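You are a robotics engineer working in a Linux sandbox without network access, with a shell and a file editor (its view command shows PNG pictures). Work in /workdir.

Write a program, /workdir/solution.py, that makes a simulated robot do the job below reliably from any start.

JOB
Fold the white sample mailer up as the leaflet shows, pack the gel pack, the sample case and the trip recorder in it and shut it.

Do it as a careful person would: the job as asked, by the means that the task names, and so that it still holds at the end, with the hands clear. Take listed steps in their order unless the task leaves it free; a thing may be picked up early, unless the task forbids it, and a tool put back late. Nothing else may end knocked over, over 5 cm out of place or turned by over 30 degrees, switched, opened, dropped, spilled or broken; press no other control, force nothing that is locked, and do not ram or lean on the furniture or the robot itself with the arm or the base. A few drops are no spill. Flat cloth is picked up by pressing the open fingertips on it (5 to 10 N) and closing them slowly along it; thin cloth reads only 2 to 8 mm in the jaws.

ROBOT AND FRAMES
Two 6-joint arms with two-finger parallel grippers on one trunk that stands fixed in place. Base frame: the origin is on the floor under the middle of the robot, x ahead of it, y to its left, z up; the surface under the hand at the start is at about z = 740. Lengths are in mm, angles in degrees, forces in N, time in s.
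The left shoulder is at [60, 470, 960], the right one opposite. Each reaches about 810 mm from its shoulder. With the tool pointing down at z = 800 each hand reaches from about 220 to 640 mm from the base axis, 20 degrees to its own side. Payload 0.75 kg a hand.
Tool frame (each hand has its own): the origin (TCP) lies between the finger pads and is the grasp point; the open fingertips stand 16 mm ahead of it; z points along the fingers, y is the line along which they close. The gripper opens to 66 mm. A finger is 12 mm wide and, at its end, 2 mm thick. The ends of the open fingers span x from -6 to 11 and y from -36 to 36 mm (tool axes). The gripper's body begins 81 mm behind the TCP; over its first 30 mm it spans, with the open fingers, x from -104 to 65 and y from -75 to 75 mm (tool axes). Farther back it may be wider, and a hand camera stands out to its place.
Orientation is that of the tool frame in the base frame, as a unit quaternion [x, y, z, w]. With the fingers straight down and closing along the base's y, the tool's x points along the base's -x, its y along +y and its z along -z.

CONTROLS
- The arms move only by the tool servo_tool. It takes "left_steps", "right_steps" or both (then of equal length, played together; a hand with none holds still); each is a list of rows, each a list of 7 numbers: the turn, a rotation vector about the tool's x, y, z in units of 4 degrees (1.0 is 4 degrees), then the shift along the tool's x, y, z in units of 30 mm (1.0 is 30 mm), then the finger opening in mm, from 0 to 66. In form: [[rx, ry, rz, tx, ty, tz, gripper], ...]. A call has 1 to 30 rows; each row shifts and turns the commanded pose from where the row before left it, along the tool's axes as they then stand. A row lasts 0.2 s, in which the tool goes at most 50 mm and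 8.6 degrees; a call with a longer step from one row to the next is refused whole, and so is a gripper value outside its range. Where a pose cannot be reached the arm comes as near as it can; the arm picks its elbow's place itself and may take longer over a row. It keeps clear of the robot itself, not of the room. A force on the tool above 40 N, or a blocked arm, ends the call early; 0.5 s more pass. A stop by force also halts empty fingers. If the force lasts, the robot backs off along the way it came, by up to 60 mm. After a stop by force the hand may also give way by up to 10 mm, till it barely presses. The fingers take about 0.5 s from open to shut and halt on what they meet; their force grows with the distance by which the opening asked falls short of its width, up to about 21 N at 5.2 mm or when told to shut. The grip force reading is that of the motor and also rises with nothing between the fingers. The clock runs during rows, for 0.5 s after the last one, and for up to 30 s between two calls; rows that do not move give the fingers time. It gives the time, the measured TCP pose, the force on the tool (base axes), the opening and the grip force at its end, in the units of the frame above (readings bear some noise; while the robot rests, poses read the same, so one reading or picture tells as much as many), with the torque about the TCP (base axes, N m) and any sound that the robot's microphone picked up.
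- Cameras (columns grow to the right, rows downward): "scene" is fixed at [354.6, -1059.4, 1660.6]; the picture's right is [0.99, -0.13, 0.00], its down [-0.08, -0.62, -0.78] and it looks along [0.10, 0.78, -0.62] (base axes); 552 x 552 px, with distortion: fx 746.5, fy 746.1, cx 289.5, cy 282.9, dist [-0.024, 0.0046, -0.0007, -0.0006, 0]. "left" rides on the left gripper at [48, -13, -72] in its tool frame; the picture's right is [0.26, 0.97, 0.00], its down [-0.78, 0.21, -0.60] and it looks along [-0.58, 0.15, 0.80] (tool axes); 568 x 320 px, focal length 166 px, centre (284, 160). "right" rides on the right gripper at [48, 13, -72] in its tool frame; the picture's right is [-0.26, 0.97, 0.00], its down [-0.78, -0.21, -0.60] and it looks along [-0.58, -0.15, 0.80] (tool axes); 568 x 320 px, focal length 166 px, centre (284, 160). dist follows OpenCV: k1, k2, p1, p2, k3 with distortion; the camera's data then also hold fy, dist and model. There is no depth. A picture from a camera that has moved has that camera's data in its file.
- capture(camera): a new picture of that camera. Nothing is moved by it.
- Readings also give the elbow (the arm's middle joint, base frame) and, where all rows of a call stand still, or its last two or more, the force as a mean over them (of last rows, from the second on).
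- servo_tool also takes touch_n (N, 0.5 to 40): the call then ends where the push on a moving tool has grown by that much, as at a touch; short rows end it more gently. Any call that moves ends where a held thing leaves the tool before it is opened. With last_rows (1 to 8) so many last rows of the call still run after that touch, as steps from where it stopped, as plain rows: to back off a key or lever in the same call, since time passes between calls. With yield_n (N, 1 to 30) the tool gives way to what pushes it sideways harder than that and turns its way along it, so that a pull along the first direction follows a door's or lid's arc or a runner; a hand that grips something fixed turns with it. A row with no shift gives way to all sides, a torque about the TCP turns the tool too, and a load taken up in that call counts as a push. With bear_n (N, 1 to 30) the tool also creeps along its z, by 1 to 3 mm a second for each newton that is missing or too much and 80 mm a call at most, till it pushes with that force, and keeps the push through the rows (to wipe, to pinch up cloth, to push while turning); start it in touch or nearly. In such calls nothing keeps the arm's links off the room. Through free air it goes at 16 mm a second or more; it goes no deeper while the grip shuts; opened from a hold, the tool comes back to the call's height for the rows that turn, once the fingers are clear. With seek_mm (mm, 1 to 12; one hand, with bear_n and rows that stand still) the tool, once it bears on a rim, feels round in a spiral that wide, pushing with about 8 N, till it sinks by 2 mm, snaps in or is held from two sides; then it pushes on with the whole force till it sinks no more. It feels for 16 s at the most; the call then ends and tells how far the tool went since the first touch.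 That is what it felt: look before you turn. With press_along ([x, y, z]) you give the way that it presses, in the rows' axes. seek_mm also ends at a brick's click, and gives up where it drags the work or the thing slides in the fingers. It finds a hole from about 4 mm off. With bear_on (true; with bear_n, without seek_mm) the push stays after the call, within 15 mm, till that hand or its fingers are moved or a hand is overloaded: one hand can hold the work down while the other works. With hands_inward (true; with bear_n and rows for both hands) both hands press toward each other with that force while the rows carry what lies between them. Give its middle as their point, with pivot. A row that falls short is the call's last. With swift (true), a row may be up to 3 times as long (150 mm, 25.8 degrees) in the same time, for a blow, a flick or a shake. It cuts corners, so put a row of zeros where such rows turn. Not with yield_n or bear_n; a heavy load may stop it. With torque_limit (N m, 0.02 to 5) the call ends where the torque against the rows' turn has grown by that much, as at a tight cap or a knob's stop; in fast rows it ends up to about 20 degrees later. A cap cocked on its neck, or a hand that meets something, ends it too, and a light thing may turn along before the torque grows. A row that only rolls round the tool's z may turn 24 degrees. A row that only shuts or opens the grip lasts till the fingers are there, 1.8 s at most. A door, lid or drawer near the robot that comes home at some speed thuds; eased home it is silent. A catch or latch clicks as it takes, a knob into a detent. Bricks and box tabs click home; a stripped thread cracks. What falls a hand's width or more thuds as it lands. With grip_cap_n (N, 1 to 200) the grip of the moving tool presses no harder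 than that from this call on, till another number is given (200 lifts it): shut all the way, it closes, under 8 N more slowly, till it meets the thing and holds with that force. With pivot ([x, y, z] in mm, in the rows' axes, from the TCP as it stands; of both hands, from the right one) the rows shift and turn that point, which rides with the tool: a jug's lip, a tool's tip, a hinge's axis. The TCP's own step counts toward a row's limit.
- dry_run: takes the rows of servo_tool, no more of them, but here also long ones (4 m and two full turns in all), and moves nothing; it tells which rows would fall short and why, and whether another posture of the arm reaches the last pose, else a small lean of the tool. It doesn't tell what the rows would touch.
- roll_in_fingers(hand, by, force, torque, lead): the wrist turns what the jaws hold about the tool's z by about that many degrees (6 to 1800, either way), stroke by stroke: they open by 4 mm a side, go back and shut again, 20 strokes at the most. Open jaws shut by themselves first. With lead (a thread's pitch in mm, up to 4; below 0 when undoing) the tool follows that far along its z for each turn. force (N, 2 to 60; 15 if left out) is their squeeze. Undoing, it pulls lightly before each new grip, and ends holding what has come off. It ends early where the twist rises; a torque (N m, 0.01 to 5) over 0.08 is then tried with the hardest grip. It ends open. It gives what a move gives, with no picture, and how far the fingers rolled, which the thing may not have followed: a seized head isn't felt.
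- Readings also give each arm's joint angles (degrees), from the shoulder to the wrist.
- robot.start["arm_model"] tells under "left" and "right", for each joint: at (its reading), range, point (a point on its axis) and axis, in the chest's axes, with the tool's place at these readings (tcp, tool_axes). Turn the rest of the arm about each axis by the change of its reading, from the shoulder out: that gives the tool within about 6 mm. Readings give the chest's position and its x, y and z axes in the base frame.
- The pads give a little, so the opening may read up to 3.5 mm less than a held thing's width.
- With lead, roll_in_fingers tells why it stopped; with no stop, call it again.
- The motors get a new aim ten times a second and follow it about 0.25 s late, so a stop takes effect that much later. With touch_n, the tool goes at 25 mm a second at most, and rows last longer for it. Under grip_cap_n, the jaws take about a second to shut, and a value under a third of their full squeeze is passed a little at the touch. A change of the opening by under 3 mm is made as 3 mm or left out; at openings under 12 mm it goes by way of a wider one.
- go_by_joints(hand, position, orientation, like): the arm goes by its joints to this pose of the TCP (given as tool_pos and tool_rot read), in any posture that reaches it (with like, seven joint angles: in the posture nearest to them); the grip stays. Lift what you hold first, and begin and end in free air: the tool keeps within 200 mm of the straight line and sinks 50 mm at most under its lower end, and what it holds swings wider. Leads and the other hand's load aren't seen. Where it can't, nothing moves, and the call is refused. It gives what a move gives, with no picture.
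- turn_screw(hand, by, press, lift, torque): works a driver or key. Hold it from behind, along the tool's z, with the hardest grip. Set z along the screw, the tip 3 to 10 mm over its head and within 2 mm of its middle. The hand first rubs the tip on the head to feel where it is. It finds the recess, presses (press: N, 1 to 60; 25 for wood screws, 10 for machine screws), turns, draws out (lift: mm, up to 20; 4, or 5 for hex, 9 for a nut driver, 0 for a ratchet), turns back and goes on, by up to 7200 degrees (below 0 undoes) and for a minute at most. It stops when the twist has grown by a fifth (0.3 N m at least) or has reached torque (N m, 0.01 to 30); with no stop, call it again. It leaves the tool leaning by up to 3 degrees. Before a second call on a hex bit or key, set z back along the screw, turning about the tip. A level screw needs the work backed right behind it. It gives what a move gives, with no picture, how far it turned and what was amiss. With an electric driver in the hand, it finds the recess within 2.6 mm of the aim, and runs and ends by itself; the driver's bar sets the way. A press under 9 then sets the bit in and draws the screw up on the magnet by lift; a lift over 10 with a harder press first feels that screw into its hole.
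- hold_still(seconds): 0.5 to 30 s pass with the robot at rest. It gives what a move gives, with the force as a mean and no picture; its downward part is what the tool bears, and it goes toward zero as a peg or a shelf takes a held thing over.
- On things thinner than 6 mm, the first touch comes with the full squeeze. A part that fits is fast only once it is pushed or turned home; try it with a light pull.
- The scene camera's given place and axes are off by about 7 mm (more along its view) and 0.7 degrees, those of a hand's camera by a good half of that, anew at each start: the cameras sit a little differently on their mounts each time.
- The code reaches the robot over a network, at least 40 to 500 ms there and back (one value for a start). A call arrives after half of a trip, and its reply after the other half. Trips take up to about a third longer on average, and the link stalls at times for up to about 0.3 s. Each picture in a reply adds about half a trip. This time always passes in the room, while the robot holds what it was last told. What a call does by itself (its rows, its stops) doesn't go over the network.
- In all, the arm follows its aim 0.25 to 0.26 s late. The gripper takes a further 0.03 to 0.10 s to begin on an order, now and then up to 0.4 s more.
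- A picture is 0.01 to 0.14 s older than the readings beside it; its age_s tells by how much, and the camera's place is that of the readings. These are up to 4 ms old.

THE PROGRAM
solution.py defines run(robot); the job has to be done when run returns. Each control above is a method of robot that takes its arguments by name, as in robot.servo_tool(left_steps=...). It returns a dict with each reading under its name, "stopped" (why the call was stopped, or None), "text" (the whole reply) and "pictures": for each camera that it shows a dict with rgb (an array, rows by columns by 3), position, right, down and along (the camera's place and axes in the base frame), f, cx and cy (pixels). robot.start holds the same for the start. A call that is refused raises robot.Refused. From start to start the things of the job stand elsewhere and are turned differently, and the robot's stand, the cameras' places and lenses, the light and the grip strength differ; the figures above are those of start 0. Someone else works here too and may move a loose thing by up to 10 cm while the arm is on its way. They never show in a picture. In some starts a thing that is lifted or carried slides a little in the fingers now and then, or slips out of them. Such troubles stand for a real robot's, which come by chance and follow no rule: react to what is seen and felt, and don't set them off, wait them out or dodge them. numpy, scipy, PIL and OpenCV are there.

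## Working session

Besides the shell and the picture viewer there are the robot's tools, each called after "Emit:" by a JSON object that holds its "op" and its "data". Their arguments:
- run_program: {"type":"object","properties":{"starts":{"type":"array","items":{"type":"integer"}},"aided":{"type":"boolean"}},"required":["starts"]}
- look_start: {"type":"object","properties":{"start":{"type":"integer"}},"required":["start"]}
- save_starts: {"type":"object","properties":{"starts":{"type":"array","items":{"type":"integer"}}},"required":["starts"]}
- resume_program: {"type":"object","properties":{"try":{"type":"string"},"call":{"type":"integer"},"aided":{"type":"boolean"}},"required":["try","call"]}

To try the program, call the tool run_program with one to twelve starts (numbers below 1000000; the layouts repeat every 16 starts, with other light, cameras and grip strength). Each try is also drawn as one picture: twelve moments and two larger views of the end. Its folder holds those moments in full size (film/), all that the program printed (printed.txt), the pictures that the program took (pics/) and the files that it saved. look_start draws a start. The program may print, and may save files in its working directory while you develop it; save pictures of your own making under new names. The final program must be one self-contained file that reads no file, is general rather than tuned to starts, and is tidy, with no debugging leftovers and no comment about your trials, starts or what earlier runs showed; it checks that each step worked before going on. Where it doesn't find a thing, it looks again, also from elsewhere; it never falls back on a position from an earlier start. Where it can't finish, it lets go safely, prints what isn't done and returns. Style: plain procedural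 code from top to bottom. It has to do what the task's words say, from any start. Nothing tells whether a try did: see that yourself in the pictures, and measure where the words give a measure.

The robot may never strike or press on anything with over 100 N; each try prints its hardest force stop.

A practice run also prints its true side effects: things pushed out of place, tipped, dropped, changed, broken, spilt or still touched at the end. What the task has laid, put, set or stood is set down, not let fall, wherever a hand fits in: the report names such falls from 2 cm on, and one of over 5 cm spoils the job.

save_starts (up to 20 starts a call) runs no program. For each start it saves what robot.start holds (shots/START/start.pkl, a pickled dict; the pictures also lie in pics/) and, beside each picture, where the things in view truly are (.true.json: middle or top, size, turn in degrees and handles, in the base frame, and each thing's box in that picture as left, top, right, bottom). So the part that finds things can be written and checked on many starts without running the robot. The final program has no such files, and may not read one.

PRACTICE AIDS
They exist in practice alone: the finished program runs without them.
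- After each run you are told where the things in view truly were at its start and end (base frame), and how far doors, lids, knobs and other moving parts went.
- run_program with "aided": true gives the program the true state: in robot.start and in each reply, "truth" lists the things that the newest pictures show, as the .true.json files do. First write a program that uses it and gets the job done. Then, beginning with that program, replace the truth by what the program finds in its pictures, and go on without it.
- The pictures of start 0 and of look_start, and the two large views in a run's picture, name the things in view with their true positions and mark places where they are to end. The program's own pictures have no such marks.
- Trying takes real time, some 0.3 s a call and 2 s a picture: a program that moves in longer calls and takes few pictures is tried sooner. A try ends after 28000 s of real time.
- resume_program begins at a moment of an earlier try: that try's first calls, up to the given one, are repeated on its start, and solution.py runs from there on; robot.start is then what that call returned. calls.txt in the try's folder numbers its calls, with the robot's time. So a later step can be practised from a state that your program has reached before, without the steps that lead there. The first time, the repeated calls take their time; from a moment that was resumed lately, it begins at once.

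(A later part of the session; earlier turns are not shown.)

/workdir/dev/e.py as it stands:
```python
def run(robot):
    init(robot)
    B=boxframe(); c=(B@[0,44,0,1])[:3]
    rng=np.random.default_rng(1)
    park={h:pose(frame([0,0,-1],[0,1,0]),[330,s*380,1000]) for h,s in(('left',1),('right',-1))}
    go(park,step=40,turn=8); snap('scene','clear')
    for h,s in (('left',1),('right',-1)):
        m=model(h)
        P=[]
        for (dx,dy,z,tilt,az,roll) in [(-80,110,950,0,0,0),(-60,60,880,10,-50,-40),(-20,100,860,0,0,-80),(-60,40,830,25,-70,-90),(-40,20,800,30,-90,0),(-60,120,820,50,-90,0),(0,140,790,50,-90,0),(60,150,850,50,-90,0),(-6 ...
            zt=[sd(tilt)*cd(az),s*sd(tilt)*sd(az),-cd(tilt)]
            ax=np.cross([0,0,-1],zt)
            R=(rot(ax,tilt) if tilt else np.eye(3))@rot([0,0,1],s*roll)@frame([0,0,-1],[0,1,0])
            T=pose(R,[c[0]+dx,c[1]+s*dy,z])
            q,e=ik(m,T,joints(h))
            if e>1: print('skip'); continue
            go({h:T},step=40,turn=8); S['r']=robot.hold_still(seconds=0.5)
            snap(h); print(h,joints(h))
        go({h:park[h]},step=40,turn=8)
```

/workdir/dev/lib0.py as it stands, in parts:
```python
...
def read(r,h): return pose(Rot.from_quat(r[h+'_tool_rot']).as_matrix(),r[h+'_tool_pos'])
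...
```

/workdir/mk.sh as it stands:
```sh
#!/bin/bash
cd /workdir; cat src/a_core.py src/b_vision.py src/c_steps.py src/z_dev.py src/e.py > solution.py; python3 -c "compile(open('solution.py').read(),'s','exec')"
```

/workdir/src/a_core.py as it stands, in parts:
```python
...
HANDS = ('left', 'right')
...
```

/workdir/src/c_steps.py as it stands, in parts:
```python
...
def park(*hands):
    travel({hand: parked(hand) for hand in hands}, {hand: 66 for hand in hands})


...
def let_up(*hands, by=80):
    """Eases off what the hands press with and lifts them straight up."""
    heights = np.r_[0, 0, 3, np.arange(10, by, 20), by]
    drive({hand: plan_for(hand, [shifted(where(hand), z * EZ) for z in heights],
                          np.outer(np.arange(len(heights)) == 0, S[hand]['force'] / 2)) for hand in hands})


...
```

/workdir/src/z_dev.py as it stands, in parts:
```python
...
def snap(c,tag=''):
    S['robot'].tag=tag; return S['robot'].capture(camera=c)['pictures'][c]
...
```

```bash
cd /workdir; cat src/c_steps.py
```

```text
# ---------------------------------------------------------------- looking

TIP = np.array([4, 0, 16.0])    # between the fingertips, in the tool's frame


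def pointing(hand, target, distance, tilt, swing=0, roll=0):
    """A pose that points at target, leaning away from the hand's own shoulder."""
    way = heading(target - shoulder(hand)) + SIDE[hand] * swing
    along = level(way) * sin(tilt) - EZ * cos(tilt)
    return pose(axes(along, level(way + 90)) @ turn(EZ, SIDE[hand] * roll), target - along * distance)


def parked(hand):
    return pointing(hand, np.array([400, SIDE[hand] * 250, TABLE]), 200, 25, -10, -90)


def park(*hands):
    travel({hand: parked(hand) for hand in hands}, {hand: 66 for hand in hands})


def calibrate():
    """Finds the blank, and learns from pictures of it where the hands truly are."""
    believe('mailer', [400, 0, 0], SPREAD[AT['mailer']])
    if not locate(view_of('scene', S['robot'].start['pictures']['scene']), 210, 180):
        raise Trouble('the mailer is not to be seen')
    for hand in HANDS:
        find_fingers(view_of(hand, S['robot'].start['pictures'][hand]))
    park(*HANDS)
    for hand in HANDS:
        far = 45
        for nearer, *stance in ((0, 220, 25, 0, 0), (60, 130, 10, 0, -70), (50, 120, 45, -40, -90), (60, 120, 20, 20, 60)):
            middle = apply(mailer(), [0, 44, 0])
            T = pointing(hand, middle + nearer * level(heading(shoulder(hand) - middle)), *stance)
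            if posture_for(hand, T) is not None:
                travel({hand: T})
                if locate(take(hand), far, 9):
                    far = 0
        park(hand)


def look(hand, far=0, swing=0):
    return locate(take(hand), far, swing)


def unsettle(mm, degrees):
    """Allows for the mailer having shifted by so much."""
    at = AT['mailer']
    S['P'][at, at] += np.square([mm, mm, degrees])


# ---------------------------------------------------------------- holding and sliding the mailer

MIDDLE = np.array([0, 44, 0.0])     # of the flat blank


def pressing(hand, point):
    """The pose in which the shut fingertips touch point, leaning toward their own shoulder."""
    tilt = np.interp(np.linalg.norm((point - shoulder(hand))[:2]), [520, 600, 670], [25, 30, 34])
    R = pointing(hand, point, 0, tilt, -10, -90)[:3, :3]
    return placed(R, point, TIP + 2 * np.sign(-R[2, 1]) * EY)


def press_down(goals, newtons):
    """Brings the shut fingertips over their goals, sets them down and presses."""
    travel({hand: shifted(T, 70 * EZ) for hand, T in goals.items()}, {hand: 0 for hand in goals})
    heights, forces = [52, 34, 18, 8, 4, 1, 0, 0, 0], newtons * np.array([0, 0, 0, 0, 0, 0.1, 0.4, 0.7, 1])
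    drive({hand: plan_for(hand, [shifted(T, z * EZ) for z in heights], np.outer(-forces, EZ))
           for hand, T in goals.items()})


def let_up(*hands, by=80):
    """Eases off what the hands press with and lifts them straight up."""
    heights = np.r_[0, 0, 3, np.arange(10, by, 20), by]
    drive({hand: plan_for(hand, [shifted(where(hand), z * EZ) for z in heights],
                          np.outer(np.arange(len(heights)) == 0, S[hand]['force'] / 2)) for hand in hands})


def slide_stroke(shift, swing):
    """With a fingertip of each hand on the flat blank, shifts its middle and turns it about that."""
    B = mailer()
    middle = apply(B, MIDDLE) + CARD * EZ
    shares = np.linspace(0, 1, int(max(np.linalg.norm(shift) / 10, abs(swing) / 5, 3)) + 1)
    tracks = {hand: np.array([middle + shift * s + 88 * level(90 * SIDE[hand] + swing * (s - 0.5)) for s in shares])
              for hand in HANDS}
    press_down({hand: pressing(hand, track[0]) for hand, track in tracks.items()}, 6)
    before = [where(hand, TIP) for hand in HANDS]
    plans = {}
    for hand, track in tracks.items():
        drag = [3 * unit(b - a) for a, b in zip(track, track[1:])] + [np.zeros(3)]
        plans[hand] = plan_for(hand, [pressing(hand, p) for p in [*track[1:], track[-1]]], np.array(drag) - 6 * EZ)
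    drive(plans)
    after = [where(hand, TIP) for hand in HANDS]
    for h in HANDS: sh(h, TIP, 'slid')
    let_up(*HANDS, by=120)
    R = turn(EZ, heading(after[0] - after[1]) - heading(before[0] - before[1]))
    moved = placed(R, np.mean(after, 0), np.mean(before, 0)) @ B
    believe('mailer', [*moved[:2, 3], heading(moved[:3, 0])], [30, 30, 15])


def lay_blank(goal):
    """Slides and turns the flat blank until it lies at goal."""
    for _ in range(7):
        shift = apply(goal, MIDDLE) - apply(mailer(), MIDDLE)
        swing = wrap(heading(goal[:3, 0]) - heading(mailer()[:3, 0]))
        if np.linalg.norm(shift) < 12 and abs(swing) < 6:
            return
        slide_stroke(shift, 0 if np.linalg.norm(shift) > 70 else swing / np.ceil(abs(swing) / 70))
        print('exp', S['x'][AT['mailer']])
        if not (look('left', 60, 24) or look('right', 60, 24)):
            raise Trouble('the mailer is not to be seen')
        print('seen', S['x'][AT['mailer']], tbox())
    raise Trouble('the blank does not slide to where it can be folded')


# ---------------------------------------------------------------- one hand holds, the other works

HOLD = 20


def hold(hand, x, y):
    """Presses the mailer to the table at this place of it."""
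    press_down({hand: pressing(hand, apply(mailer(), [x, y, CARD]))}, HOLD)
    sh(hand, TIP, 'hold')


def braced(hand, plan, rest=2, lead=1):
    """Plays one hand's plan while the other one bears against it."""
    other = OTHER[hand]
    forces = [-0.8 * force * [1, 1, 0] - HOLD * EZ for _, force, _ in plan]
    return drive({hand: plan, other: [(S[other]['q'], force, 0) for force in forces]}, rest, lead)


def work(hand, poses, forces=(0, 0, 0), gap=None, rest=2):
    return braced(hand, plan_for(hand, poses, forces, gap), rest)


# ---------------------------------------------------------------- folding a lying panel

SPREAD_GAP = 28
CREASE_TORQUE = 260     # N mm


def crease_frame(panel, along):
    """A frame on the panel's crease, so far along it: x points out over the flat panel, z up."""
    _, point, axis, outline = PANELS[panel]
    out = np.array([-axis[1], axis[0], 0.0])
    origin = np.array([*point, CARD / 2]) + along * np.abs([*axis, 0])
    width = max((np.array([*p, 0]) - origin) @ out for p in outline)
    return mailer() @ pose(np.column_stack([out, np.cross(EZ, out), EZ]), origin), width


def folding(hand, C, u, z, lean):
    """The pose in which the lower fingertip's inner edge lies u out from the crease and z over it."""
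    R = C[:3, :3] @ axes([-cos(lean), 0, -sin(lean)], SIDE[hand] * np.array([sin(lean), 0, -cos(lean)]))
    return placed(R, apply(C, [u, 0, z]), lower_tip(R))


def lower_tip(R):
    return TIP - np.sign(R[2, 1]) * SPREAD_GAP / 2 * EY


def touch_edge(hand, C, width, under, push, lean):
    """Sets the fingertip on the table and swings it, by the waist alone, against the panel's edge."""
    out, T = C[:3, 0], folding(hand, C, width - under, -1.5, lean)
    q = plan_for(hand, line(aim(hand), T))[-1][0]
    sweep = forward(hand, q)[1][:3, 0]
    sweep, waist = sweep / (sweep @ -out), np.eye(6)[0] / (sweep @ -out)
    landing = true_pose(hand, q - waist * (under + 3.5))
    way = line(aim(hand), shifted(landing, 16 * EZ)) + [shifted(landing, z * EZ) for z in (9, 4, 1, 0, 0, 0)]
    work(hand, way, np.outer([0] * (len(way) - 1) + [-2], EZ), SPREAD_GAP)
    u, _, z = apply(inverse(C), where(hand, lower_tip(T)))
    q, short = joints_for(hand, shifted(landing, max(z + 1.5, 0) * EZ), S[hand]['q']), u - width + under
    plan = [(q + waist * short * a, 6 * b * unit(sweep) - EZ, SPREAD_GAP) for a, b in ((0.5, 0), (1, 0.3), (1, 1))]
    plan += [(q + waist * short, -out * push * b - 0.3 * push * EZ, SPREAD_GAP) for b in (0.6, 0.8, 1)]
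    braced(hand, plan, rest=0, lead=0); sh(hand, lower_tip(T), 'push', C)


def break_crease(hand, C, width, angle=25):
    """Swings the panel's edge up by friction, far enough for a finger to fit under it afterward."""
    out, lift = C[:3, 0], CREASE_TORQUE / width
    push = max(1.5 * lift + 1, 7)
    touch_edge(hand, C, width, 1, push, 74)
    up, on = EZ * cos(angle / 2) - out * sin(angle / 2), lower_tip(aim(hand))
    start, force = where(hand, on), lift * up - push * (out * cos(angle / 2) + EZ * sin(angle / 2))
    rise = short = width * sin(angle)
    for _ in range(4):
        shares = np.linspace(0, 1, int(short / width * 15) + 2)
        work(hand, [shifted(aim(hand), short * k * up) for k in shares],
             [S[hand]['force'] + min(2 * k, 1) * (force - S[hand]['force']) for k in shares], rest=0)
        sh(hand, on, 'lift', C)
        short = rise - (where(hand, on) - start) @ up
        if short < 0.08 * width or S['reply'][hand + '_grip_force'] < 1.5:
            break
    T = where(hand)
    work(hand, [shifted(T, d * out - z * up) for d, z in ((0, 0), (0, 4), (5, 4), (10, 4), (16, 4))],
         np.outer([0.6, 0.2, 0, 0, 0], force))


def fold_over(hand, C, width, start, end, stiff=0):
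    """Gets the fingertip under the panel's edge and carries the panel over its crease."""
    out = C[:3, 0]
    angles = np.r_[2, 6, np.linspace(11, end, int(end / 7.5))]
    radii = width - np.interp(angles + start, [0, 40], [4, 9])
    torques = 0.75 * CREASE_TORQUE * np.clip((angles + 20 - start) / 32, 0, 1) + np.interp(angles, [125, 150], [0, stiff])
    poses = [folding(hand, C, r * cos(a) + 1.5 * sin(a), r * sin(a) - 1.5 * cos(a), 50) for a, r in zip(angles, radii)]
    forces = np.array([torque / r * (EZ * cos(a) - out * sin(a))
                       - np.interp(a + 3 * start, [10, 50], [160 / width, 0]) * (out * cos(a) + EZ * sin(a))
                       for a, r, torque in zip(angles, radii, torques)])
    if start < 15:
        touch_edge(hand, C, width, 4, 7, 50)
    else:
        work(hand, line(aim(hand), folding(hand, C, width + 8, 4, 50), 12))
    for part in (slice(0, 7), slice(7, None)):
        work(hand, poses[part], forces[part], rest=0); sh(hand, lower_tip(poses[0]), 'arc%d' % angles[part][-1], C)
    force = forces[-1]
    for _ in range(5):
        u, _, z = apply(inverse(C), where(hand, lower_tip(poses[0])))
        short = np.radians(wrap(end - heading([u, z]))) * radii[-1] - 2.8
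        if short < 0.7 or np.linalg.norm(force) > 24:
            break
        force = force + min(1.5 * short, 5) * unit(force)
        work(hand, poses[-1:], force, rest=0); sh(hand, lower_tip(poses[0]), 'more%.1f' % short, C)
    low = level(end / 2 - 8)[:2]
    back = [T for T, a in zip(poses, angles) if a > end / 2 - 8][::-2]
    back += [folding(hand, C, *spot, 50) for spot in (low * (width - 9), low * (width + 2), low * (width + 15), low * (width + 15) + 20)]
    work(hand, poses[-1:] + back, np.outer(np.arange(len(back) + 1) == 0, force / 2)); sh(hand, tag='off')


def fold_panel(hand, panel, along, end, stiff=0):
    C, width = crease_frame(panel, along)
    travel({hand: folding(hand, C, width + 10, 70, 74)}, {hand: SPREAD_GAP})
    if angle_of(panel) < 15:
        break_crease(hand, C, width)
    fold_over(hand, C, width, angle_of(panel), end, stiff)


# ---------------------------------------------------------------- folding an ear

def fold_ear(hand, ear, end=154):
    """Takes the ear of a standing side from above and turns it round to the inside."""
    side, (_, y), _, outline = PANELS[ear]
    T = mailer() @ panel_poses(S['x'])[side]
    s, e = np.sign(PANELS[side][1][0]), np.sign(y)
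    hinge, ahead, inward, up = apply(T, [s * (91.5 + 23), y, CARD / 2]), e * T[:3, 1], T[:3, 2], s * T[:3, 0]
    radius = max(abs(p[1] - y) for p in outline) - 11

    def either(a, sign):
        along = ahead * cos(a) + inward * sin(a)
        return placed(axes(-up, sign * np.cross(up, along)), hinge + radius * along, TIP)

    def grip(a):
        return either(a, way)

    start = angle_of(ear)
    way = min((1, -1), key=lambda sign: strain(hand, [either(a, sign) for a in np.linspace(start, end, 12)]))
    travel({hand: shifted(grip(start), 50 * up)}, {hand: 28})
    work(hand, line(aim(hand), grip(start), 12))
    work(hand, [grip(start)], gap=0)
    work(hand, [grip(a) for a in np.linspace(start, end, int((end - start) / 7.5) + 1)[1:]]); sh(hand, TIP, 'ear')
    work(hand, [grip(a) for a in np.linspace(end, 80, 10)])
    work(hand, [shifted(grip(80), z * up) for z in (0, 0, 0, 10, 30, 50)], gap=20); sh(hand, TIP, 'off')


# ---------------------------------------------------------------- turning the half-folded mailer

def carry_by_side(hand, side, goal):
    """Takes a standing side from above, and sets the mailer down at goal."""
    s, T = np.sign(PANELS[side][1][0]), panel_poses(S['x'])[side]
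    up, B = s * T[:3, 0], mailer()
    swing = wrap(heading(goal[:3, 0]) - heading(B[:3, 0]))
    shares = np.linspace(0, 1, int(max(abs(swing) / 5, np.linalg.norm(goal[:3, 3] - B[:3, 3]) / 12, 2)) + 1)
    middles = apply(B, MIDDLE), apply(goal, MIDDLE)
    places = [placed(turn(EZ, swing * k) @ B[:3, :3], middles[0] * (1 - k) + middles[1] * k, MIDDLE) for k in shares]
    grips = [placed(axes(-up, sign * T[:3, 2]), apply(T, [s * (91.5 + 15), 10, CARD / 2]), TIP) for sign in (1, -1)]
    grip = min(grips, key=lambda G: strain(hand, [P @ G for P in places]))
    travel({hand: shifted(B @ grip, 55 * B[:3, :3] @ up)}, {hand: 28})
    move(hand, B @ grip, step=12)
    follow(hand, [B @ grip], gap=0); sh(hand, TIP, 'grip')
    follow(hand, [shifted(P @ grip, 2 * EZ) for P in places] + [goal @ grip]); sh(hand, TIP, 'carried')
    moved = where(hand) @ inverse(grip)
    follow(hand, [shifted(goal @ grip, z * goal[:3, :3] @ up) for z in (0, 0, 0, 10, 30, 55)], gap=24)
    believe('mailer', [*moved[:2, 3], heading(moved[:3, 0])], [6, 6, 4])


def strain(hand, poses):
    """How far the wrist rolls from its middle on the way through the poses."""
    q, worst = posture_for(hand, poses[0]), 0
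    for T in poses:
        q = None if q is None else joints_for(hand, T, q)
        worst = max(worst, 999 if q is None else abs(q[5]))
    return worst


# ---------------------------------------------------------------- rolling the front wall

def between(keys, step):
    """Rows that lead through the keys in even steps."""
    keys = np.array(keys, float)
    marks = np.r_[0, np.cumsum(np.maximum(np.abs(np.diff(keys, axis=0)).sum(1) / step, 1))]
    return np.array([np.interp(np.linspace(0, marks[-1], int(marks[-1]) + 1), marks, column) for column in keys.T]).T


def rolled(front, top, inner):
    """The wall top's crease and the inner wall's edge: so far out from the front wall's crease and so far over it."""
    ways = [level(a)[:2] for a in np.cumsum([front, top, inner])]
    return 43 * ways[0], 43 * ways[0] + 7 * ways[1] + 39.4 * ways[2]


def rolling(hand, C, spot, lean, gap):
    """The pose in which the far finger's tip is at spot, out from the front wall's crease and over it."""
    R = folding(hand, C, 0, 0, lean)[:3, :3]
    return placed(R, apply(C, [spot[0], 0, spot[1]]), TIP - np.sign(R[:, 1] @ C[:3, 0]) * (gap / 2 + 1) * EY)


def curl_front(hand, C):
    """Raises the front wall against the sides and lays the inner wall over the ears."""
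    poses, forces, gaps = [], [], []
    rows = between([[25, 1, 1], [88, 7, 3], [90, 14, 12], [90, 88, 10]], 7)
    for front, top, inner in rows:
        edge, angle = rolled(front, top, inner)[1], front + top + inner
        spot = edge - 12 * level(angle)[:2] + 2.5 * level(angle - 90)[:2]
        push = np.interp(front + top, [40, 95, 104], [0, 3.3, 8])
        gaps.append(np.interp(angle, [100, 150], [0, 44]))
        poses.append(rolling(hand, C, spot, 54, gaps[-1]))
        forces.append(push * (cos(angle) * EZ - sin(angle) * C[:3, 0]))
    work(hand, line(aim(hand), shifted(poses[0], 30 * C[:3, 0] + 10 * EZ)), gap=0)
    work(hand, line(aim(hand), poses[0], 8)); sh(hand, TIP, 'at')
    for i in range(0, len(poses), 4):
        work(hand, poses[i:i + 4], forces[i:i + 4], gaps[i:i + 4], rest=0); sh(hand, TIP, 'curl %d %d' % tuple(rows[i:i + 4][-1, :2]))


def tuck_inner_wall(hand, C):
    """The far finger turns the inner wall down while the near one backs the front wall."""
    poses, forces, gaps = [], [], []
    rows = between([[90, 88, 10, 54], [90, 90, 10, 98], [90, 90, 52, 98]], 7)
    for front, top, inner, lean in rows:
        angle = front + top + inner
        spot = rolled(front, top, inner)[1] - 12 * level(angle)[:2] + 2.5 * level(angle - 90)[:2]
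        gap = np.interp(lean, [60, 90], [44, 1 - spot[0]])
        poses.append(rolling(hand, C, spot, lean, gap))
        forces.append(3 * cos(angle) * EZ)
        gaps.append(gap)
    def say(t): sh(hand, TIP, t + ' %.1f' % S['reply'][hand + '_finger_gap'])
    for i in range(0, len(poses), 7):
        follow(hand, poses[i:i + 7], forces[i:i + 7], gaps[i:i + 7]); say('tuck')
    mark('down')
    z = spot[1]
    follow(hand, [rolling(hand, C, (1 - gap, z), 98, gap) for gap in (24, 20, 16, 12, 12)], gap=[22, 16, 8, 0, 0]); say('pinch')
    for _ in range(2):
        for lean in (94, 90, 98):
            follow(hand, line(aim(hand), rolling(hand, C, (-9, z), lean, 10), 5, 2)); say('rock%d' % lean)
    mark('pinched')
    follow(hand, [aim(hand)] * 3, gap=30); say('open')
    follow(hand, [shifted(aim(hand), z * EZ) for z in (10, 30, 50, 70)]); say('off')


def roll_front(hand):
    C, other = crease_frame('front wall', 0)[0], OTHER[hand]
    hold(other, 0, 30)
    travel({hand: folding(hand, C, 100, 70, 74)}, {hand: SPREAD_GAP})
    break_crease(hand, C, 89.4, 38)
    fold_over(hand, C, 89.4, 0, 88); mark('front')
    curl_front(hand, C)
    follow(other, [shifted(where(other), z * EZ - d * C[:3, 0]) for z, d in ((0, 0), (0, 0), (5, 0), (20, 10), (40, 25), (60, 50), (70, 80))]); mark('curled')
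    tuck_inner_wall(hand, C)


# ---------------------------------------------------------------- the lid

def poking(hand, C, spot, lean):
    """The pose in which the shut fingertips are at spot, out from a crease and over it."""
    return placed(folding(hand, C, 0, 0, lean)[:3, :3], apply(C, [spot[0], 0, spot[1]]), TIP)


def hold_front_wall(hand):
    press_down({hand: poking(hand, crease_frame('front wall', 0)[0], (-4, 46), 45)}, HOLD)
    sh(hand, TIP, 'hold')


def lift_lid(hand, end=50):
    """Takes the lid by its near wing and lifts it off the table."""
    T, C = mailer() @ panel_poses(S['x'])['left wing'], crease_frame('back wall', 0)[0]
    up, hinge = -T[:3, 0], C[:3, 3]
    grips = [placed(axes(-up * cos(35) - T[:3, 1] * sin(35), sign * T[:3, 2]), apply(T, [-87 - 16, 150, CARD / 2]), TIP)
             for sign in (1, -1)]

    def raised(grip, a):
        return twist(np.r_[0, 0, 0, -a * C[:3, 1]], hinge) @ grip

    grip = min(grips, key=lambda G: strain(hand, [raised(G, a) for a in range(0, end, 8)]))
    travel({hand: shifted(grip, -55 * grip[:3, 2])}, {hand: 26})
    move(hand, grip, step=12)
    follow(hand, [grip], gap=0); sh(hand, TIP, 'grip')
    angles = np.linspace(0, end, 10)
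    work(hand, [raised(grip, a) for a in angles], [2.5 * (EZ * cos(a) - C[:3, 0] * sin(a)) for a in angles], rest=12); sh(hand, TIP, 'raised')
    work(hand, [raised(grip, a) for a in np.linspace(end, end / 2, 5)])
    T = aim(hand)
    follow(hand, [shifted(T, -d * T[:3, 2]) for d in (0, 0, 0, 10, 30, 55)], gap=24); sh(hand, TIP, 'off')


def on_lid(back, lid):
    """A spot on the outside of the lid: so far out from the back wall's crease and so far over it."""
    return (43 * level(back) + 86 * level(back + lid) + 3.5 * level(back + lid - 90))[:2]


def push_lid(hand, C, keys, newtons, rest):
    rows = between(keys, 6)
    forces = [f * (cos(sum(row)) * EZ - sin(sum(row)) * C[:3, 0]) for row, f in zip(rows, np.linspace(*newtons, len(rows)))]
    work(hand, [poking(hand, C, on_lid(*row), 45) for row in rows], forces, rest=rest); sh(hand, TIP, 'lid %d %d' % tuple(rows[-1]))


def get_behind_lid(hand, C, back):
    T = poking(hand, C, on_lid(back, 0), 45)
    travel({hand: shifted(T, 45 * C[:3, 0] + 30 * EZ)}, {hand: 0})
    move(hand, shifted(T, 45 * C[:3, 0]))
    move(hand, T, step=10); sh(hand, TIP, 'behind')
```

```bash
cd /workdir; cat src/b_vision.py; cat src/z_dev.py; cat src/e.py
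```

```text
# ---------------------------------------------------------------- pictures

def take(camera):
    return view_of(camera, S['robot'].capture(camera=camera)['pictures'][camera])


def view_of(camera, picture):
    """A picture with what is needed to measure in it."""
    view = dict(picture, camera=camera)
    red = picture['rgb'][:, :, 0].astype(np.float32)
    view['light'] = np.log(cv2.GaussianBlur(red, (0, 0), 0.7) + 25)
    dark = (picture['rgb'].mean(2) < 0.25 * np.percentile(picture['rgb'].mean(2), 88)).astype(np.uint8)
    dark = cv2.morphologyEx(dark, cv2.MORPH_OPEN, np.ones((5, 5), np.uint8))
    view['robot'] = cv2.dilate(dark, np.ones((7, 7), np.uint8)).astype(np.float32)
    if camera in HANDS:
        tool = given_pose(picture) @ inverse(S[camera]['mount'])
        view['q'] = backward(camera, tool, read_joints(camera))[0]
    return view


def camera_pose(view, x=None):
    x, camera = S['x'] if x is None else x, view['camera']
    if camera == 'scene':
        return given_pose(view) @ twist(x[AT['scene']])
    return true_pose(camera, view['q'], x) @ S[camera]['mount'] @ twist(x[AT[camera, 'camera']])


def project(view, points):
    """Pixels of points given in the camera's frame."""
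    depth = np.maximum(points[..., 2], 1e-3)
    a, b = points[..., 0] / depth, points[..., 1] / depth
    if 'dist' in view:
        k1, k2, p1, p2, k3 = view['dist']
        r = np.minimum(a * a + b * b, 2)
        a, b = a * k + 2 * p1 * a * b + p2 * (r + 2 * a * a), b * k + p1 * (r + 2 * b * b) + 2 * p2 * a * b
    return np.stack([view['f'] * a + view['cx'], view.get('fy', view['f']) * b + view['cy']], -1)


def sample(image, pixels, outside=None):
    pixels = np.clip(pixels, -9999, 9999).astype(np.float32)
    border = cv2.BORDER_REPLICATE if outside is None else cv2.BORDER_CONSTANT
    return cv2.remap(image, pixels[..., 0], pixels[..., 1], cv2.INTER_LINEAR, borderMode=border,
                     borderValue=outside or 0)


def across(view, points, along, outward):
    """Pixels of edge points, and unit vectors along and outward across the edge there."""
    pixels = project(view, points)
    t = project(view, points + 0.5 * along) - pixels
    t /= np.linalg.norm(t, axis=1, keepdims=True) + 1e-9
    n = t[:, ::-1] * [1, -1]
    n *= np.where(((project(view, points + 0.5 * outward) - pixels) * n).sum(1) < 0, -1, 1)[:, None]
    return pixels, t, n


def steps_across(view, pixels, t, n, offsets):
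    """How much the light falls going outward, at each offset across each edge point."""
    spots = pixels[:, None] + offsets[..., None] * n[:, None]
    fall = 0
    for along in (-1, 0, 1):
        inner, outer = (np.exp(sample(view['light'], spots + along * t[:, None] + s * n[:, None])) for s in (-1, 1))
        fall = fall + (inner - outer) / 3
    return fall / np.exp(sample(view['light'], spots)).max(1, keepdims=True), spots


def best_offsets(score, offsets, reach):
    """The strongest near peak of each row of scores: its offset and its height."""
    peak = np.zeros_like(score, bool)
    peak[:, 1:-1] = (score[:, 1:-1] >= score[:, :-2]) & (score[:, 1:-1] > score[:, 2:])
    merit = np.minimum(score, 0.25) * np.exp(-0.5 * (offsets / (0.8 * reach)) ** 2) + 0.1 * score
    k, i = np.clip(np.argmax(np.where(peak, merit, -1), 1), 1, len(offsets) - 2), np.arange(len(score))
    a, b, c = score[i, k - 1], score[i, k], score[i, k + 1]
    return offsets[k] + 0.25 * np.clip((a - c) / np.minimum(a - 2 * b + c, -1e-6), -1, 1), b * peak[i, k]


def refine(x, keys, misfit, scale, noise):
    """Steps from x toward the estimate that agrees best with the pixel misfits and with what is known."""
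    at = np.concatenate([AT[key] for key in keys])
    r = misfit(x)
    J = np.zeros((len(r), len(x)))
    for i in at:
        J[:, i] = (misfit(x + 0.01 * (np.arange(len(x)) == i)) - r) / 0.01
    known, start = np.linalg.inv(S['P']), x
    for _ in range(4):
        now = r + J @ (x - start)
        weight = 1 / (1 + (now / scale) ** 2) ** 2 / noise ** 2
        P = np.linalg.inv(known + J.T @ (J * weight[:, None]))
        x = x - P @ (J.T @ (weight * now) + known @ (x - S['x']))
    return x, (P + P.T) / 2


# ---------------------------------------------------------------- the fingers in the hand's picture

def finger_edges():
    """Points on the outline of the open fingers' ends, with the way along and the way out."""
    rows = []
    for s in (1, -1):
        rows += [([x, 33 * s, 16], EX, EZ) for x in np.linspace(1, 7, 8)]
        for x, back, out in ((9.1, [0.19, 0.46 * s, -1], EX), (-1.1, [-0.32, 0.08 * s, -1], -EX)):
            rows += [(np.add([x, 33 * s, 16], np.multiply(k, back)), back, out) for k in np.linspace(3, 18, 8)]
    return np.array(rows).transpose(1, 0, 2)


def find_fingers(view):
    """Learns from the open fingers' outline how the camera sits on the hand."""
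    hand, at = view['camera'], AT[view['camera'], 'camera']
    points, along, outward = finger_edges()

    def seen_from(x):
        return inverse(S[hand]['mount'] @ twist(x[at]))

    x = S['x'].copy()
    T = seen_from(x)
    n = across(view, apply(T, points), along @ T[:3, :3].T, outward @ T[:3, :3].T)[2]
    shifts = np.stack(np.meshgrid(np.arange(-14, 15.), np.arange(-14, 15.), np.arange(-24, 25., 2)), -1).reshape(-1, 3)
    pixels = project(view, apply(T, points) - shifts[:, None])
    rise = sample(view['light'], pixels + 1.5 * n) - sample(view['light'], pixels - 1.5 * n)
    x[at[:3]] += shifts[np.argmax(np.minimum(rise, 0.6).sum(1))]
    for reach in (3, 2):
        T = seen_from(x)
        pixels, t, n = across(view, apply(T, points), along @ T[:3, :3].T, outward @ T[:3, :3].T)
        offsets = np.arange(-reach, reach + 0.1, 0.5)
        offset, strength = best_offsets(-steps_across(view, pixels, t, n, offsets[None])[0], offsets, reach)
        found, good = pixels + offset[:, None] * n, strength > 0.15

        def misfit(x):
            return ((project(view, apply(seen_from(x), points)) - found) * n).sum(1)[good]

        x, P = refine(x, [(hand, 'camera')], misfit, 0.4 * reach, 0.8)
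    if np.sum(np.abs(misfit(x)) < 0.8) < 0.7 * len(points):
        return False
    S.update(x=x, P=P)
    return True


# ---------------------------------------------------------------- the mailer in a picture

def inside(points, outline):
    a = np.array(outline, float)
    b = np.roll(a, -1, 0)
    x, y = points[:, :1], points[:, 1:2]
    crossing = (b[:, 0] - a[:, 0]) * (y - a[:, 1]) / (b[:, 1] - a[:, 1] + 1e-12) + a[:, 0]
    return (((a[:, 1] > y) != (b[:, 1] > y)) & (x < crossing)).sum(1) % 2 == 1


def edge_table():
    """Points along the blank's edges: panel, place, way along, way out, and what lies next to it."""
    rows = []
    for index, (name, (parent, _, _, outline)) in enumerate(PANELS.items()):
        for loop in [outline] + ([SLOT, mirrored(SLOT)] if name == 'floor' else []):
            for a, b in zip(np.array(loop, float), np.roll(loop, -1, 0)):
                length = np.linalg.norm(b - a)
                along = (b - a) / length
                out = along[::-1] * [1, -1]
                for s in np.arange(2 + length % 4 / 2, length - 1.9, 4):
                    p = a + s * along
                    near = [[n for n in PANELS if inside((p + d * out)[None], PANELS[n][3])[0]] for d in (1, 3, 5)]
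                    crease = loop is outline and near[0]
                    if not crease or near[0] == [parent]:
                        rows.append([index, *p, CARD / 2, *along, 0, *out, 0, bool(crease), any(near)])
    rows = np.array(rows)
    return {'panel': rows[:, 0].astype(int), 'point': rows[:, 1:4], 'along': rows[:, 4:7], 'out': rows[:, 7:10],
            'crease': rows[:, 10] > 0, 'narrow': rows[:, 11] > 0}


EDGES = edge_table()


def edge_frames(view, x):
    """For each panel, what carries its points on the flat blank into the camera's frame."""
    seen = inverse(camera_pose(view, x)) @ mailer(x)
    return np.array([seen @ T for T in panel_poses(x).values()])


def carried(frames, vectors, shift=1):
    return np.einsum('nij,nj->ni', frames[:, :3, :3], vectors) + shift * frames[:, :3, 3]


def hidden(frames, points, panel):
    """Which points, given in the camera's frame, lie behind another panel."""
    behind = np.zeros(len(points), bool)
    for index, (T, (_, _, _, outline)) in enumerate(zip(frames, PANELS.values())):
        eye, local = inverse(T)[:3, 3], apply(inverse(T), points)
        face = CARD * (eye[2] > CARD / 2)
        share = (face - eye[2]) / (local[:, 2] - eye[2] + 1e-9)
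        hit = eye + share[:, None] * (local - eye)
        behind |= (panel != index) & (share > 0) & (np.abs(local[:, 2] - face) > 0.5) & (share < 1) & inside(hit, outline)
    return behind


def match_edges(view, x, reach):
    """Looks for the mailer's edges within reach pixels of where x puts them."""
    frames = edge_frames(view, x)
    panel, own = EDGES['panel'], frames[EDGES['panel']]
    lying = np.array([T[2, 2] > 0.97 and abs(apply(T, [*PANELS[n][1], 0])[2]) < 4
                      for n, T in panel_poses(x).items()])[panel]
    bent = np.array([False] + [abs(x[AT[n][0]]) > 35 for n in CREASES])[panel]
    facing = np.sign(-(carried(own, EDGES['point']) * own[:, :3, 2]).sum(1))
    local = EDGES['point'] + np.outer(facing, EZ) * CARD / 2
    points, outward = carried(own, local), carried(own, EDGES['out'], 0)
    pixels, t, n = across(view, points, carried(own, EDGES['along'], 0), outward)
    thickness = ((project(view, points - CARD * facing[:, None] * own[:, :3, 2]) - pixels) * n).sum(1)
    offsets = np.arange(-reach - 0.5, reach + 0.6, 0.5)
    fall, spots = steps_across(view, pixels, t, n, offsets[None])
    rim = steps_across(view, pixels, t, n, offsets + np.maximum(thickness, 0)[:, None])[0]
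    score = np.where(lying[:, None], fall, (np.abs(fall) + np.abs(rim)) * 0.7)
    score[sample(view['robot'], spots, 1) > 0.3] = 0
    offset, strength = best_offsets(score, offsets, reach)
    slant = np.abs((points * own[:, :3, 2]).sum(1)) / np.linalg.norm(points, axis=1)
    shown = ((points[:, 2] > 25) & (sample(view['robot'], pixels[None], 1)[0] < 0.3) & (slant > 0.1)
             & (bent | ~EDGES['crease']) & ~hidden(frames, points, panel) & ~(EDGES['narrow'] & (reach > 5)))
    good = shown & (strength > 0.04)
    found = pixels + offset[:, None] * n

    def misfit(x):
        at = project(view, carried(edge_frames(view, x)[panel[good]], local[good]))
        return ((at - found[good]) * n[good]).sum(1) * np.where(lying[good], 1, 0.5)

    return misfit, shown, good, pixels


def track(view, x=None, reaches=(8, 5, 3, 2, 2)):
    """Fits the estimate to the mailer's edges. Returns it with the share of the edges that fit, and their number."""
    x, camera = S['x'].copy() if x is None else x, view['camera']
    keys = ['mailer'] + [n for n in CREASES if S['P'][AT[n][0], AT[n][0]] > 0.05]
    keys += ['scene'] if camera == 'scene' else [(camera, part) for part in ('joints', 'stand', 'camera', 'rest')]
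    for reach in reaches:
        misfit, shown, good, pixels = match_edges(view, x, reach)
        if good.sum() < 20:
            return x, S['P'], 0, 0
        x, P = refine(x, keys, misfit, 0.25 * reach, 0.5 * reach)
    fits = np.sum(np.abs(misfit(x)) < 0.8)
    view['dbg'] = (shown, good, pixels, misfit(x))
    return x, P, fits / shown.sum(), fits


def table_map(view, image, middle, half, step, height=0, outside=None):
    """An image of the view redrawn as seen from above: x grows along the rows' index, y along the columns'."""
    ticks = np.arange(-half, half + 0.1, step)
    grid = np.stack(np.meshgrid(middle[0] + ticks, middle[1] + ticks, [TABLE + height], indexing='ij'), -1)[:, :, 0]
    points = apply(inverse(camera_pose(view)), grid)
    pixels = np.where(points[..., 2:] > 20, project(view, points), -9999)
    return sample(image, pixels, outside), grid


def search(view, middle, far, yaws):
    """Slides the mailer's outline over the table's picture. Returns the best places, best first."""
    step, size = 3, 88
    light, grid = table_map(view, view['light'], middle, (far // step + size) * step, step)
    valid = table_map(view, 1 - view['robot'], middle, (far // step + size) * step, step, outside=0)[0] > 0.9
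    eye, poses, found = camera_pose(view)[:3, 3] - [*middle[:2], TABLE], panel_poses(S['x']), []
    ways = np.arange(0, 360, 45)
    rises = []
    for way in ways:
        dx, dy = np.round(2.5 * level(way)[:2]).astype(int)
        inner, outer = (np.roll(np.where(valid, light, np.nan), (s * dx, s * dy), (0, 1)) for s in (1, -1))
        rises.append(np.nan_to_num(np.clip(inner - outer, -0.15, 0.15) - 0.03))
    rises = cv2.GaussianBlur(np.dstack(rises).astype(np.float32), (0, 0), 0.8)
    span = len(light) - 2 * size
    for yaw in yaws:
        shape = np.zeros((2 * size + 1, 2 * size + 1), np.uint8)
        for name, T in poses.items():
            corners = apply(T, [(*p, CARD) for p in PANELS[name][3]]) @ turn(EZ, yaw).T
            corners = eye + (corners - eye) * eye[2] / np.maximum(eye[2] - corners[:, 2:], 20)
            cv2.fillPoly(shape, [np.round(corners[:, 1::-1] / step + size).astype(np.int32)], 1)
        shape = cv2.morphologyEx(shape, cv2.MORPH_CLOSE, np.ones((3, 3), np.uint8))
        slope = np.gradient(cv2.GaussianBlur(shape.astype(np.float32), (0, 0), 2))
        rim = max(cv2.findContours(shape, cv2.RETR_EXTERNAL, cv2.CHAIN_APPROX_NONE)[0], key=len)[::2, 0]
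        score = sum(rises[i:i + span, j:j + span, round(heading([-slope[0][i, j], -slope[1][i, j]]) / 45) % 8]
                    for j, i in rim) / len(rim)
        i, j = np.unravel_index(np.argmax(score), score.shape)
        found.append((score[i, j], *grid[i + size, j + size, :2], yaw))
    best = []
    for _, *place in sorted(found, reverse=True):
        if all(abs(wrap(place[2] - other[2])) > 15 for other in best):
            best.append(place)
    return best[:3]


def locate(view, far=0, swing=0):
    """Finds the mailer in a view, within far mm and swing degrees of the estimate, and learns from it."""
    if view['camera'] in HANDS:
        believe((view['camera'], 'rest'), 0, SPREAD[AT[view['camera'], 'rest']])
    results, place = [], S['x'][AT['mailer']]
    for start in search(view, place, far, place[2] + np.arange(-swing, swing + 1, 3)) if far else [place]:
        x = S['x'].copy()
        x[AT['mailer']] = start
        results.append(track(view, x, (4, 3, 2, 2) if view['camera'] == 'scene' else (12, 8, 5, 3, 2, 2)))
    x, P, share, fits = max(results, key=lambda result: result[2])
    view['res'] = [(round(r[2], 2), int(r[3])) for r in results]
    if share < 0.5 or fits < 50:
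        return False
    S.update(x=x, P=P)
    return True

# ---- dev only
import pickle, time, glob, os
np.set_printoptions(precision=1,suppress=True,linewidth=200)
LOG=[]; LAST={}; REC=[]
class Spy:
    def __init__(s,robot,n=0): s.r=robot; s.n=n; s.start=robot.start; s.Refused=robot.Refused; s.tag=''
    def __getattr__(s,k):
        f=getattr(s.r,k)
        def g(**kw):
            s.n+=1; r=f(**kw)
            if r.get('stopped'): print(s.n,'STOP',r['stopped'])
            if r.get('heard'): print(s.n,'HEARD',repr(r['heard']))
            if k in('servo_tool','hold_still'): REC.append(dict(n=s.n,cmd={h:S[h]['command'].copy() for h in HANDS},r={a:b for a,b in r.items() if a not in('pictures','text')}))
            if k=='capture':
                c=kw['camera']
                LOG.append(dict(cam=c,tag=s.tag,pic=r['pictures'][c],truth=r.get('truth'),r={a:b for a,b in S['reply'].items() if a not in('pictures','truth')},n=s.n,S=state()))
                s.tag=''
            return r
        return g
def state():
    import copy
    return copy.deepcopy({k:v for k,v in S.items() if k not in('robot','reply')})
def savelog(): pickle.dump(LOG,open('log.pkl','wb')); pickle.dump((REC,state()),open('rec.pkl','wb'))
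def snap(c,tag=''):
    S['robot'].tag=tag; return S['robot'].capture(camera=c)['pictures'][c]
def mark(name):
    pickle.dump((S['robot'].n,state()),open('mark_%s.pkl'%name,'wb')); print('MARK',name,S['robot'].n)
def restore(robot,path):
    n,st=pickle.load(open(path,'rb')); S.update(st); S.update(robot=Spy(robot,n),reply=robot.start)
SHORT={'left side':'sL','right side':'sR','left front ear':'feL','right front ear':'feR','left back ear':'beL','right back ear':'beR','front wall':'front','wall top':'top','inner wall':'inner','back wall':'back','lid':'lid','left lid wing':'wL','right lid wing':'wR','lid flap':'flap'}
def tangles(truth=None):
    truth=truth or S['reply'].get('truth') or []
    return {SHORT[t['name'][20:]]:t['now'] for t in truth if 'now' in t and abs(t['now'])>0.5}
def tbox(truth=None):
    for t in truth or S['reply'].get('truth') or []:
        if t['name']=='white sample mailer': return t['centre'],t['yaw'],t['tilt']
def trueB(truth=None):
    truth=truth or S['reply']['truth']
    T={t['name'][20:]:t for t in truth if t['name'].startswith('white')}
    m=T['']; a=np.radians(m['yaw']); B=pose(turn(EZ,m['yaw']),[*m['centre'][:2],740])
    piv={'back wall':(0,56.6),'front wall':(0,-56.6),'left side':(-91.5,0),'right side':(91.5,0)}
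    if abs(T.get('lid',{'now':9})['now'])+abs(T.get('back wall',{'now':9})['now'])<3: piv['lid flap']=(0,202.7); piv['lid']=(0,99.7);piv['left lid wing']=(-87,151.4);piv['right lid wing']=(87,151.4)
    A=[piv[k] for k in piv if k in T]; Bq=[T[k]['pivot'][:2] for k in piv if k in T]
    if len(A)>1:
        A=np.array(A,float);Bq=np.array(Bq,float); a0=A-A.mean(0); b0=Bq-Bq.mean(0)
        num=(a0[:,0]*b0[:,1]-a0[:,1]*b0[:,0]).sum()+8000*np.sin(a); den=(a0*b0).sum()+8000*np.cos(a); a=np.arctan2(num,den)
        B[:3,:3]=turn(EZ,np.degrees(a)); B[:2,3]=Bq.mean(0)-B[:2,:2]@A.mean(0)
    return B
def sh(h,on=(0,0,16),tag='',B=None):
    B=mailer() if B is None else B; r=S['reply']; I=inverse(B)
    on=np.array(on,float); f=lambda v:' '.join('%.1f'%a for a in v); t=tbox(); A=tangles()
    ch={k:v for k,v in A.items() if abs(v-LAST.get(k,0))>0.55}; LAST.update(ch)
    print(S['robot'].n,tag,h[0],'w',f(apply(I@aim(h),on)),'| at',f(apply(I,where(h,on))),'| F',' '.join('%d'%a for a in I[:3,:3]@np.array(r[h+'_wrist_force'])),'g%.1f'%r[h+'_grip_force'],'|',t and '%d %d %d t%d'%(*t[0][:2],t[1],t[2]),' '.join('%s=%.1f'%kv for kv in ch.items()))
def cheat():
    B=trueB(); believe('mailer',[*B[:2,3],heading(B[:3,0])],[1,1,0.5])
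def run(robot):
    try: main(robot)
    except Exception as e:
        import traceback; print('EXC',repr(e),[(f.name,f.lineno) for f in traceback.extract_tb(e.__traceback__)][1:])
    finally: savelog()
MOCK=False
LONG={v:k.replace('lid wing','wing').replace('lid flap','flap') for k,v in SHORT.items()}
def angs(**kw):
    for k,v in {**({} if MOCK else tangles()),**(kw if MOCK else {})}.items(): believe(LONG[k],v,2)
def main(robot):
    restore(robot,'/workdir/runs/047_start3/mark_rolled.pkl'); believe('left wing',92,2)
    hold_front_wall('right')
    lift_lid('left'); mark('lifted')
    hand='left'; C=crease_frame('back wall',0)[0]
    get_behind_lid(hand,C,15)
    push_lid(hand,C,[[15,0],[50,6]],(0,2),0)
    push_lid(hand,C,[[50,6],[90,10]],(2,2.5),12); mark('up')
    for a,b in ((10,35),(35,55),(55,68),(68,76),(76,84),(84,92)):
        push_lid(hand,C,[[90,a],[90,b]],(3,3),0)
    follow(hand,[aim(hand)]*3,-12*EZ); sh(hand,TIP,'press'); mark('shut')
    let_up('left',by=110); sh(hand,TIP,'off')
    let_up('right'); park(*HANDS); snap('scene')
```

```bash
cd /workdir; python3 - <<'E'
s=open('src/e.py').read()
s=s.replace("let_up('right'); park(*HANDS); snap('scene')","park('left'); let_up('right'); park('right'); snap('scene')")
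open('src/e.py','w').write(s)
E
./mk.sh; python3 dev/mock.py 3 2>&1 | tail -30; cat dev/mock.py
```

```text
MARK lifted 222
MARK up 227
   !! call 232 braced hands 23 low 55 leaflet 501 platform 181
   !! call 233 braced hands 20 low 53 leaflet 501 platform 181
   !! call 234 follow hands 20 low 53 leaflet 501 platform 181
MARK shut 234
   !! call 235 let_up hands 20 low 53 leaflet 501 platform 181
   !! call 236 travel hands 19 low 55 leaflet 501 platform 85
time 58 calls 24
"""kinematic mock: python3 dev/mock.py [start]; prints hand-hand clearance and lowest body point"""
import sys,pickle,json,copy,os,numpy as np
from scipy.spatial import cKDTree
G={}; exec(open('/workdir/solution.py').read(),G)
k=int(sys.argv[1]) if len(sys.argv)>1 else 1
def box(x,y,z,s=12):
    g=[np.linspace(a,b,int((b-a)/s)+2) for a,b in (x,y,z)]
    return np.stack(np.meshgrid(*g),-1).reshape(-1,3)
def cloud(h,gap):
    sy=-13 if h=='left' else 13
    body=[box((-32,32),(-76,76),(-100,-72)),box((-38,25),(-30,30),(-215,-100)),box((-122,-40),(-24,24),(-138,-104)),box((32,67),(sy-13,sy+13),(-90,-62))]
    f=[]
    for s in(1,-1):
        for z in np.arange(16,-72,-6):
            t=min((16-z)/56,1)
            for x in np.linspace(-1-24*t,9+21*t,4):
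                for y in (8*t,2+25*t): f.append((x,s*(gap/2+y),z))
    return np.vstack(body),np.array(f)
class Mock:
    class Refused(Exception): pass
    def __init__(s):
        s.start=pickle.load(open(f'/workdir/shots/{k}/start.pkl','rb'))
        t=json.load(open(f'/workdir/shots/{k}/pics/000_scene.true.json')); s.start['truth']=t['things'] if isinstance(t,dict) else t
        s.r=copy.deepcopy(s.start); s.T={h:G['pose'](G['Rotation'].from_quat(s.r[h+'_tool_rot']).as_matrix(),s.r[h+'_tool_pos']) for h in('left','right')}; s.n=0
    def put(s,h,T,q=None):
        J=np.array(s.r[h+'_joint angles']); s.T[h]=T
        J[G['JOINTS']],e=G['backward'](h,T,J[G['JOINTS']] if q is None else q)
        s.r[h+'_joint angles']=list(J); s.r[h+'_tool_pos']=list(T[:3,3]); s.r[h+'_tool_rot']=list(G['Rotation'].from_matrix(T[:3,:3]).as_quat())
    def servo_tool(s,**kw):
        n=max(len(kw.get(h+'_steps',[])) for h in s.T); assert n<=30; near=999; low=999; far=0; pitch=99; s.n+=1
        for i in range(n):
            P={}
            for h in s.T:
                rows=kw.get(h+'_steps')
                if rows:
                    r=np.array(rows[i]); assert np.linalg.norm(r[:3])*4<=8.6 and np.linalg.norm(r[3:6])*30<=50 and 0<=r[6]<=66,r
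                    s.put(h,s.T[h]@G['twist'](np.r_[r[3:6]*30,r[:3]*4])); s.r[h+'_finger_gap']=r[6]; pitch=min(pitch,s.r[h+'_joint angles'][5])
        if pitch<12: print('   !! call',G['S']['robot'].n,'pitch %d'%pitch)
        s.r['time_s']+=0.2*n+0.5
        return copy.copy(s.r)
    def hold_still(s,seconds): return copy.copy(s.r)
    def capture(s,camera): return {'pictures':{camera:s.start['pictures'][camera]},'truth':s.start['truth']}
os.makedirs('/tmp/mock',exist_ok=True); os.chdir('/tmp/mock')
_loc=G['locate']; _res=G['restore']
G['locate']=lambda v,far=0,swing=0: _loc(v,far,swing) if far>200 else True
def restore(robot,path):
    _res(robot,path); S=G['S']
    for h in robot.T: robot.put(h,S[h]['command'],S[h]['q']); robot.r[h+'_finger_gap']=S[h]['gap']
    S['reply']=copy.copy(robot.r)
_tb=G['take_bearings']; G['take_bearings']=lambda h:None
G['restore']=restore; G['sh']=lambda *a,**k:None; G['cheat']=lambda:None; G['MOCK']=True
class Any(dict):
    def get(s,k,d=None): return 90
    def __missing__(s,k): return 90
G['tangles']=lambda truth=None:Any()
_drive=G['drive']
def drive(plans,rest=2,lead=1):
    S=G['S']; near=low=999; far=0; plat=999
    for i in range(max(map(len,plans.values()))):
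        P={}
        for h in G['HANDS']:
            q,_,gap=plans[h][min(i,len(plans[h])-1)] if h in plans else (S[h]['q'],0,S[h]['gap'])
            b,f=cloud(h,gap); P[h]=G['apply'](G['true_pose'](h,q),np.vstack([b,f])); low=min(low,P[h][:len(b),2].min()-740); far=max(far,(P[h][:,0]-0.45*(P[h][:,2]-740)).max())
            plat=min(plat,np.maximum(P[h][:,0]-180,P[h][:,2]-850).min())
        near=min(near,cKDTree(P['left']).query(P['right'])[0].min())
    if near<25 or low<25 or far>615 or plat<15: print('   !! call',S['robot'].n+1,sys._getframe(1).f_code.co_name,'hands %d low %d leaflet %d platform %d'%(near,low,far,plat))
    ok=_drive(plans,rest,lead); r=S['reply']
    for h in G['HANDS']:
        T=G['forward'](h,S[h]['q'])[0]; r[h+'_tool_pos']=list(T[:3,3]); r[h+'_tool_rot']=list(G['Rotation'].from_matrix(T[:3,:3]).as_quat())
    return ok
G['drive']=drive
m=Mock(); G['run'](m); print('time',round(m.r['time_s']),'calls',m.n)
```

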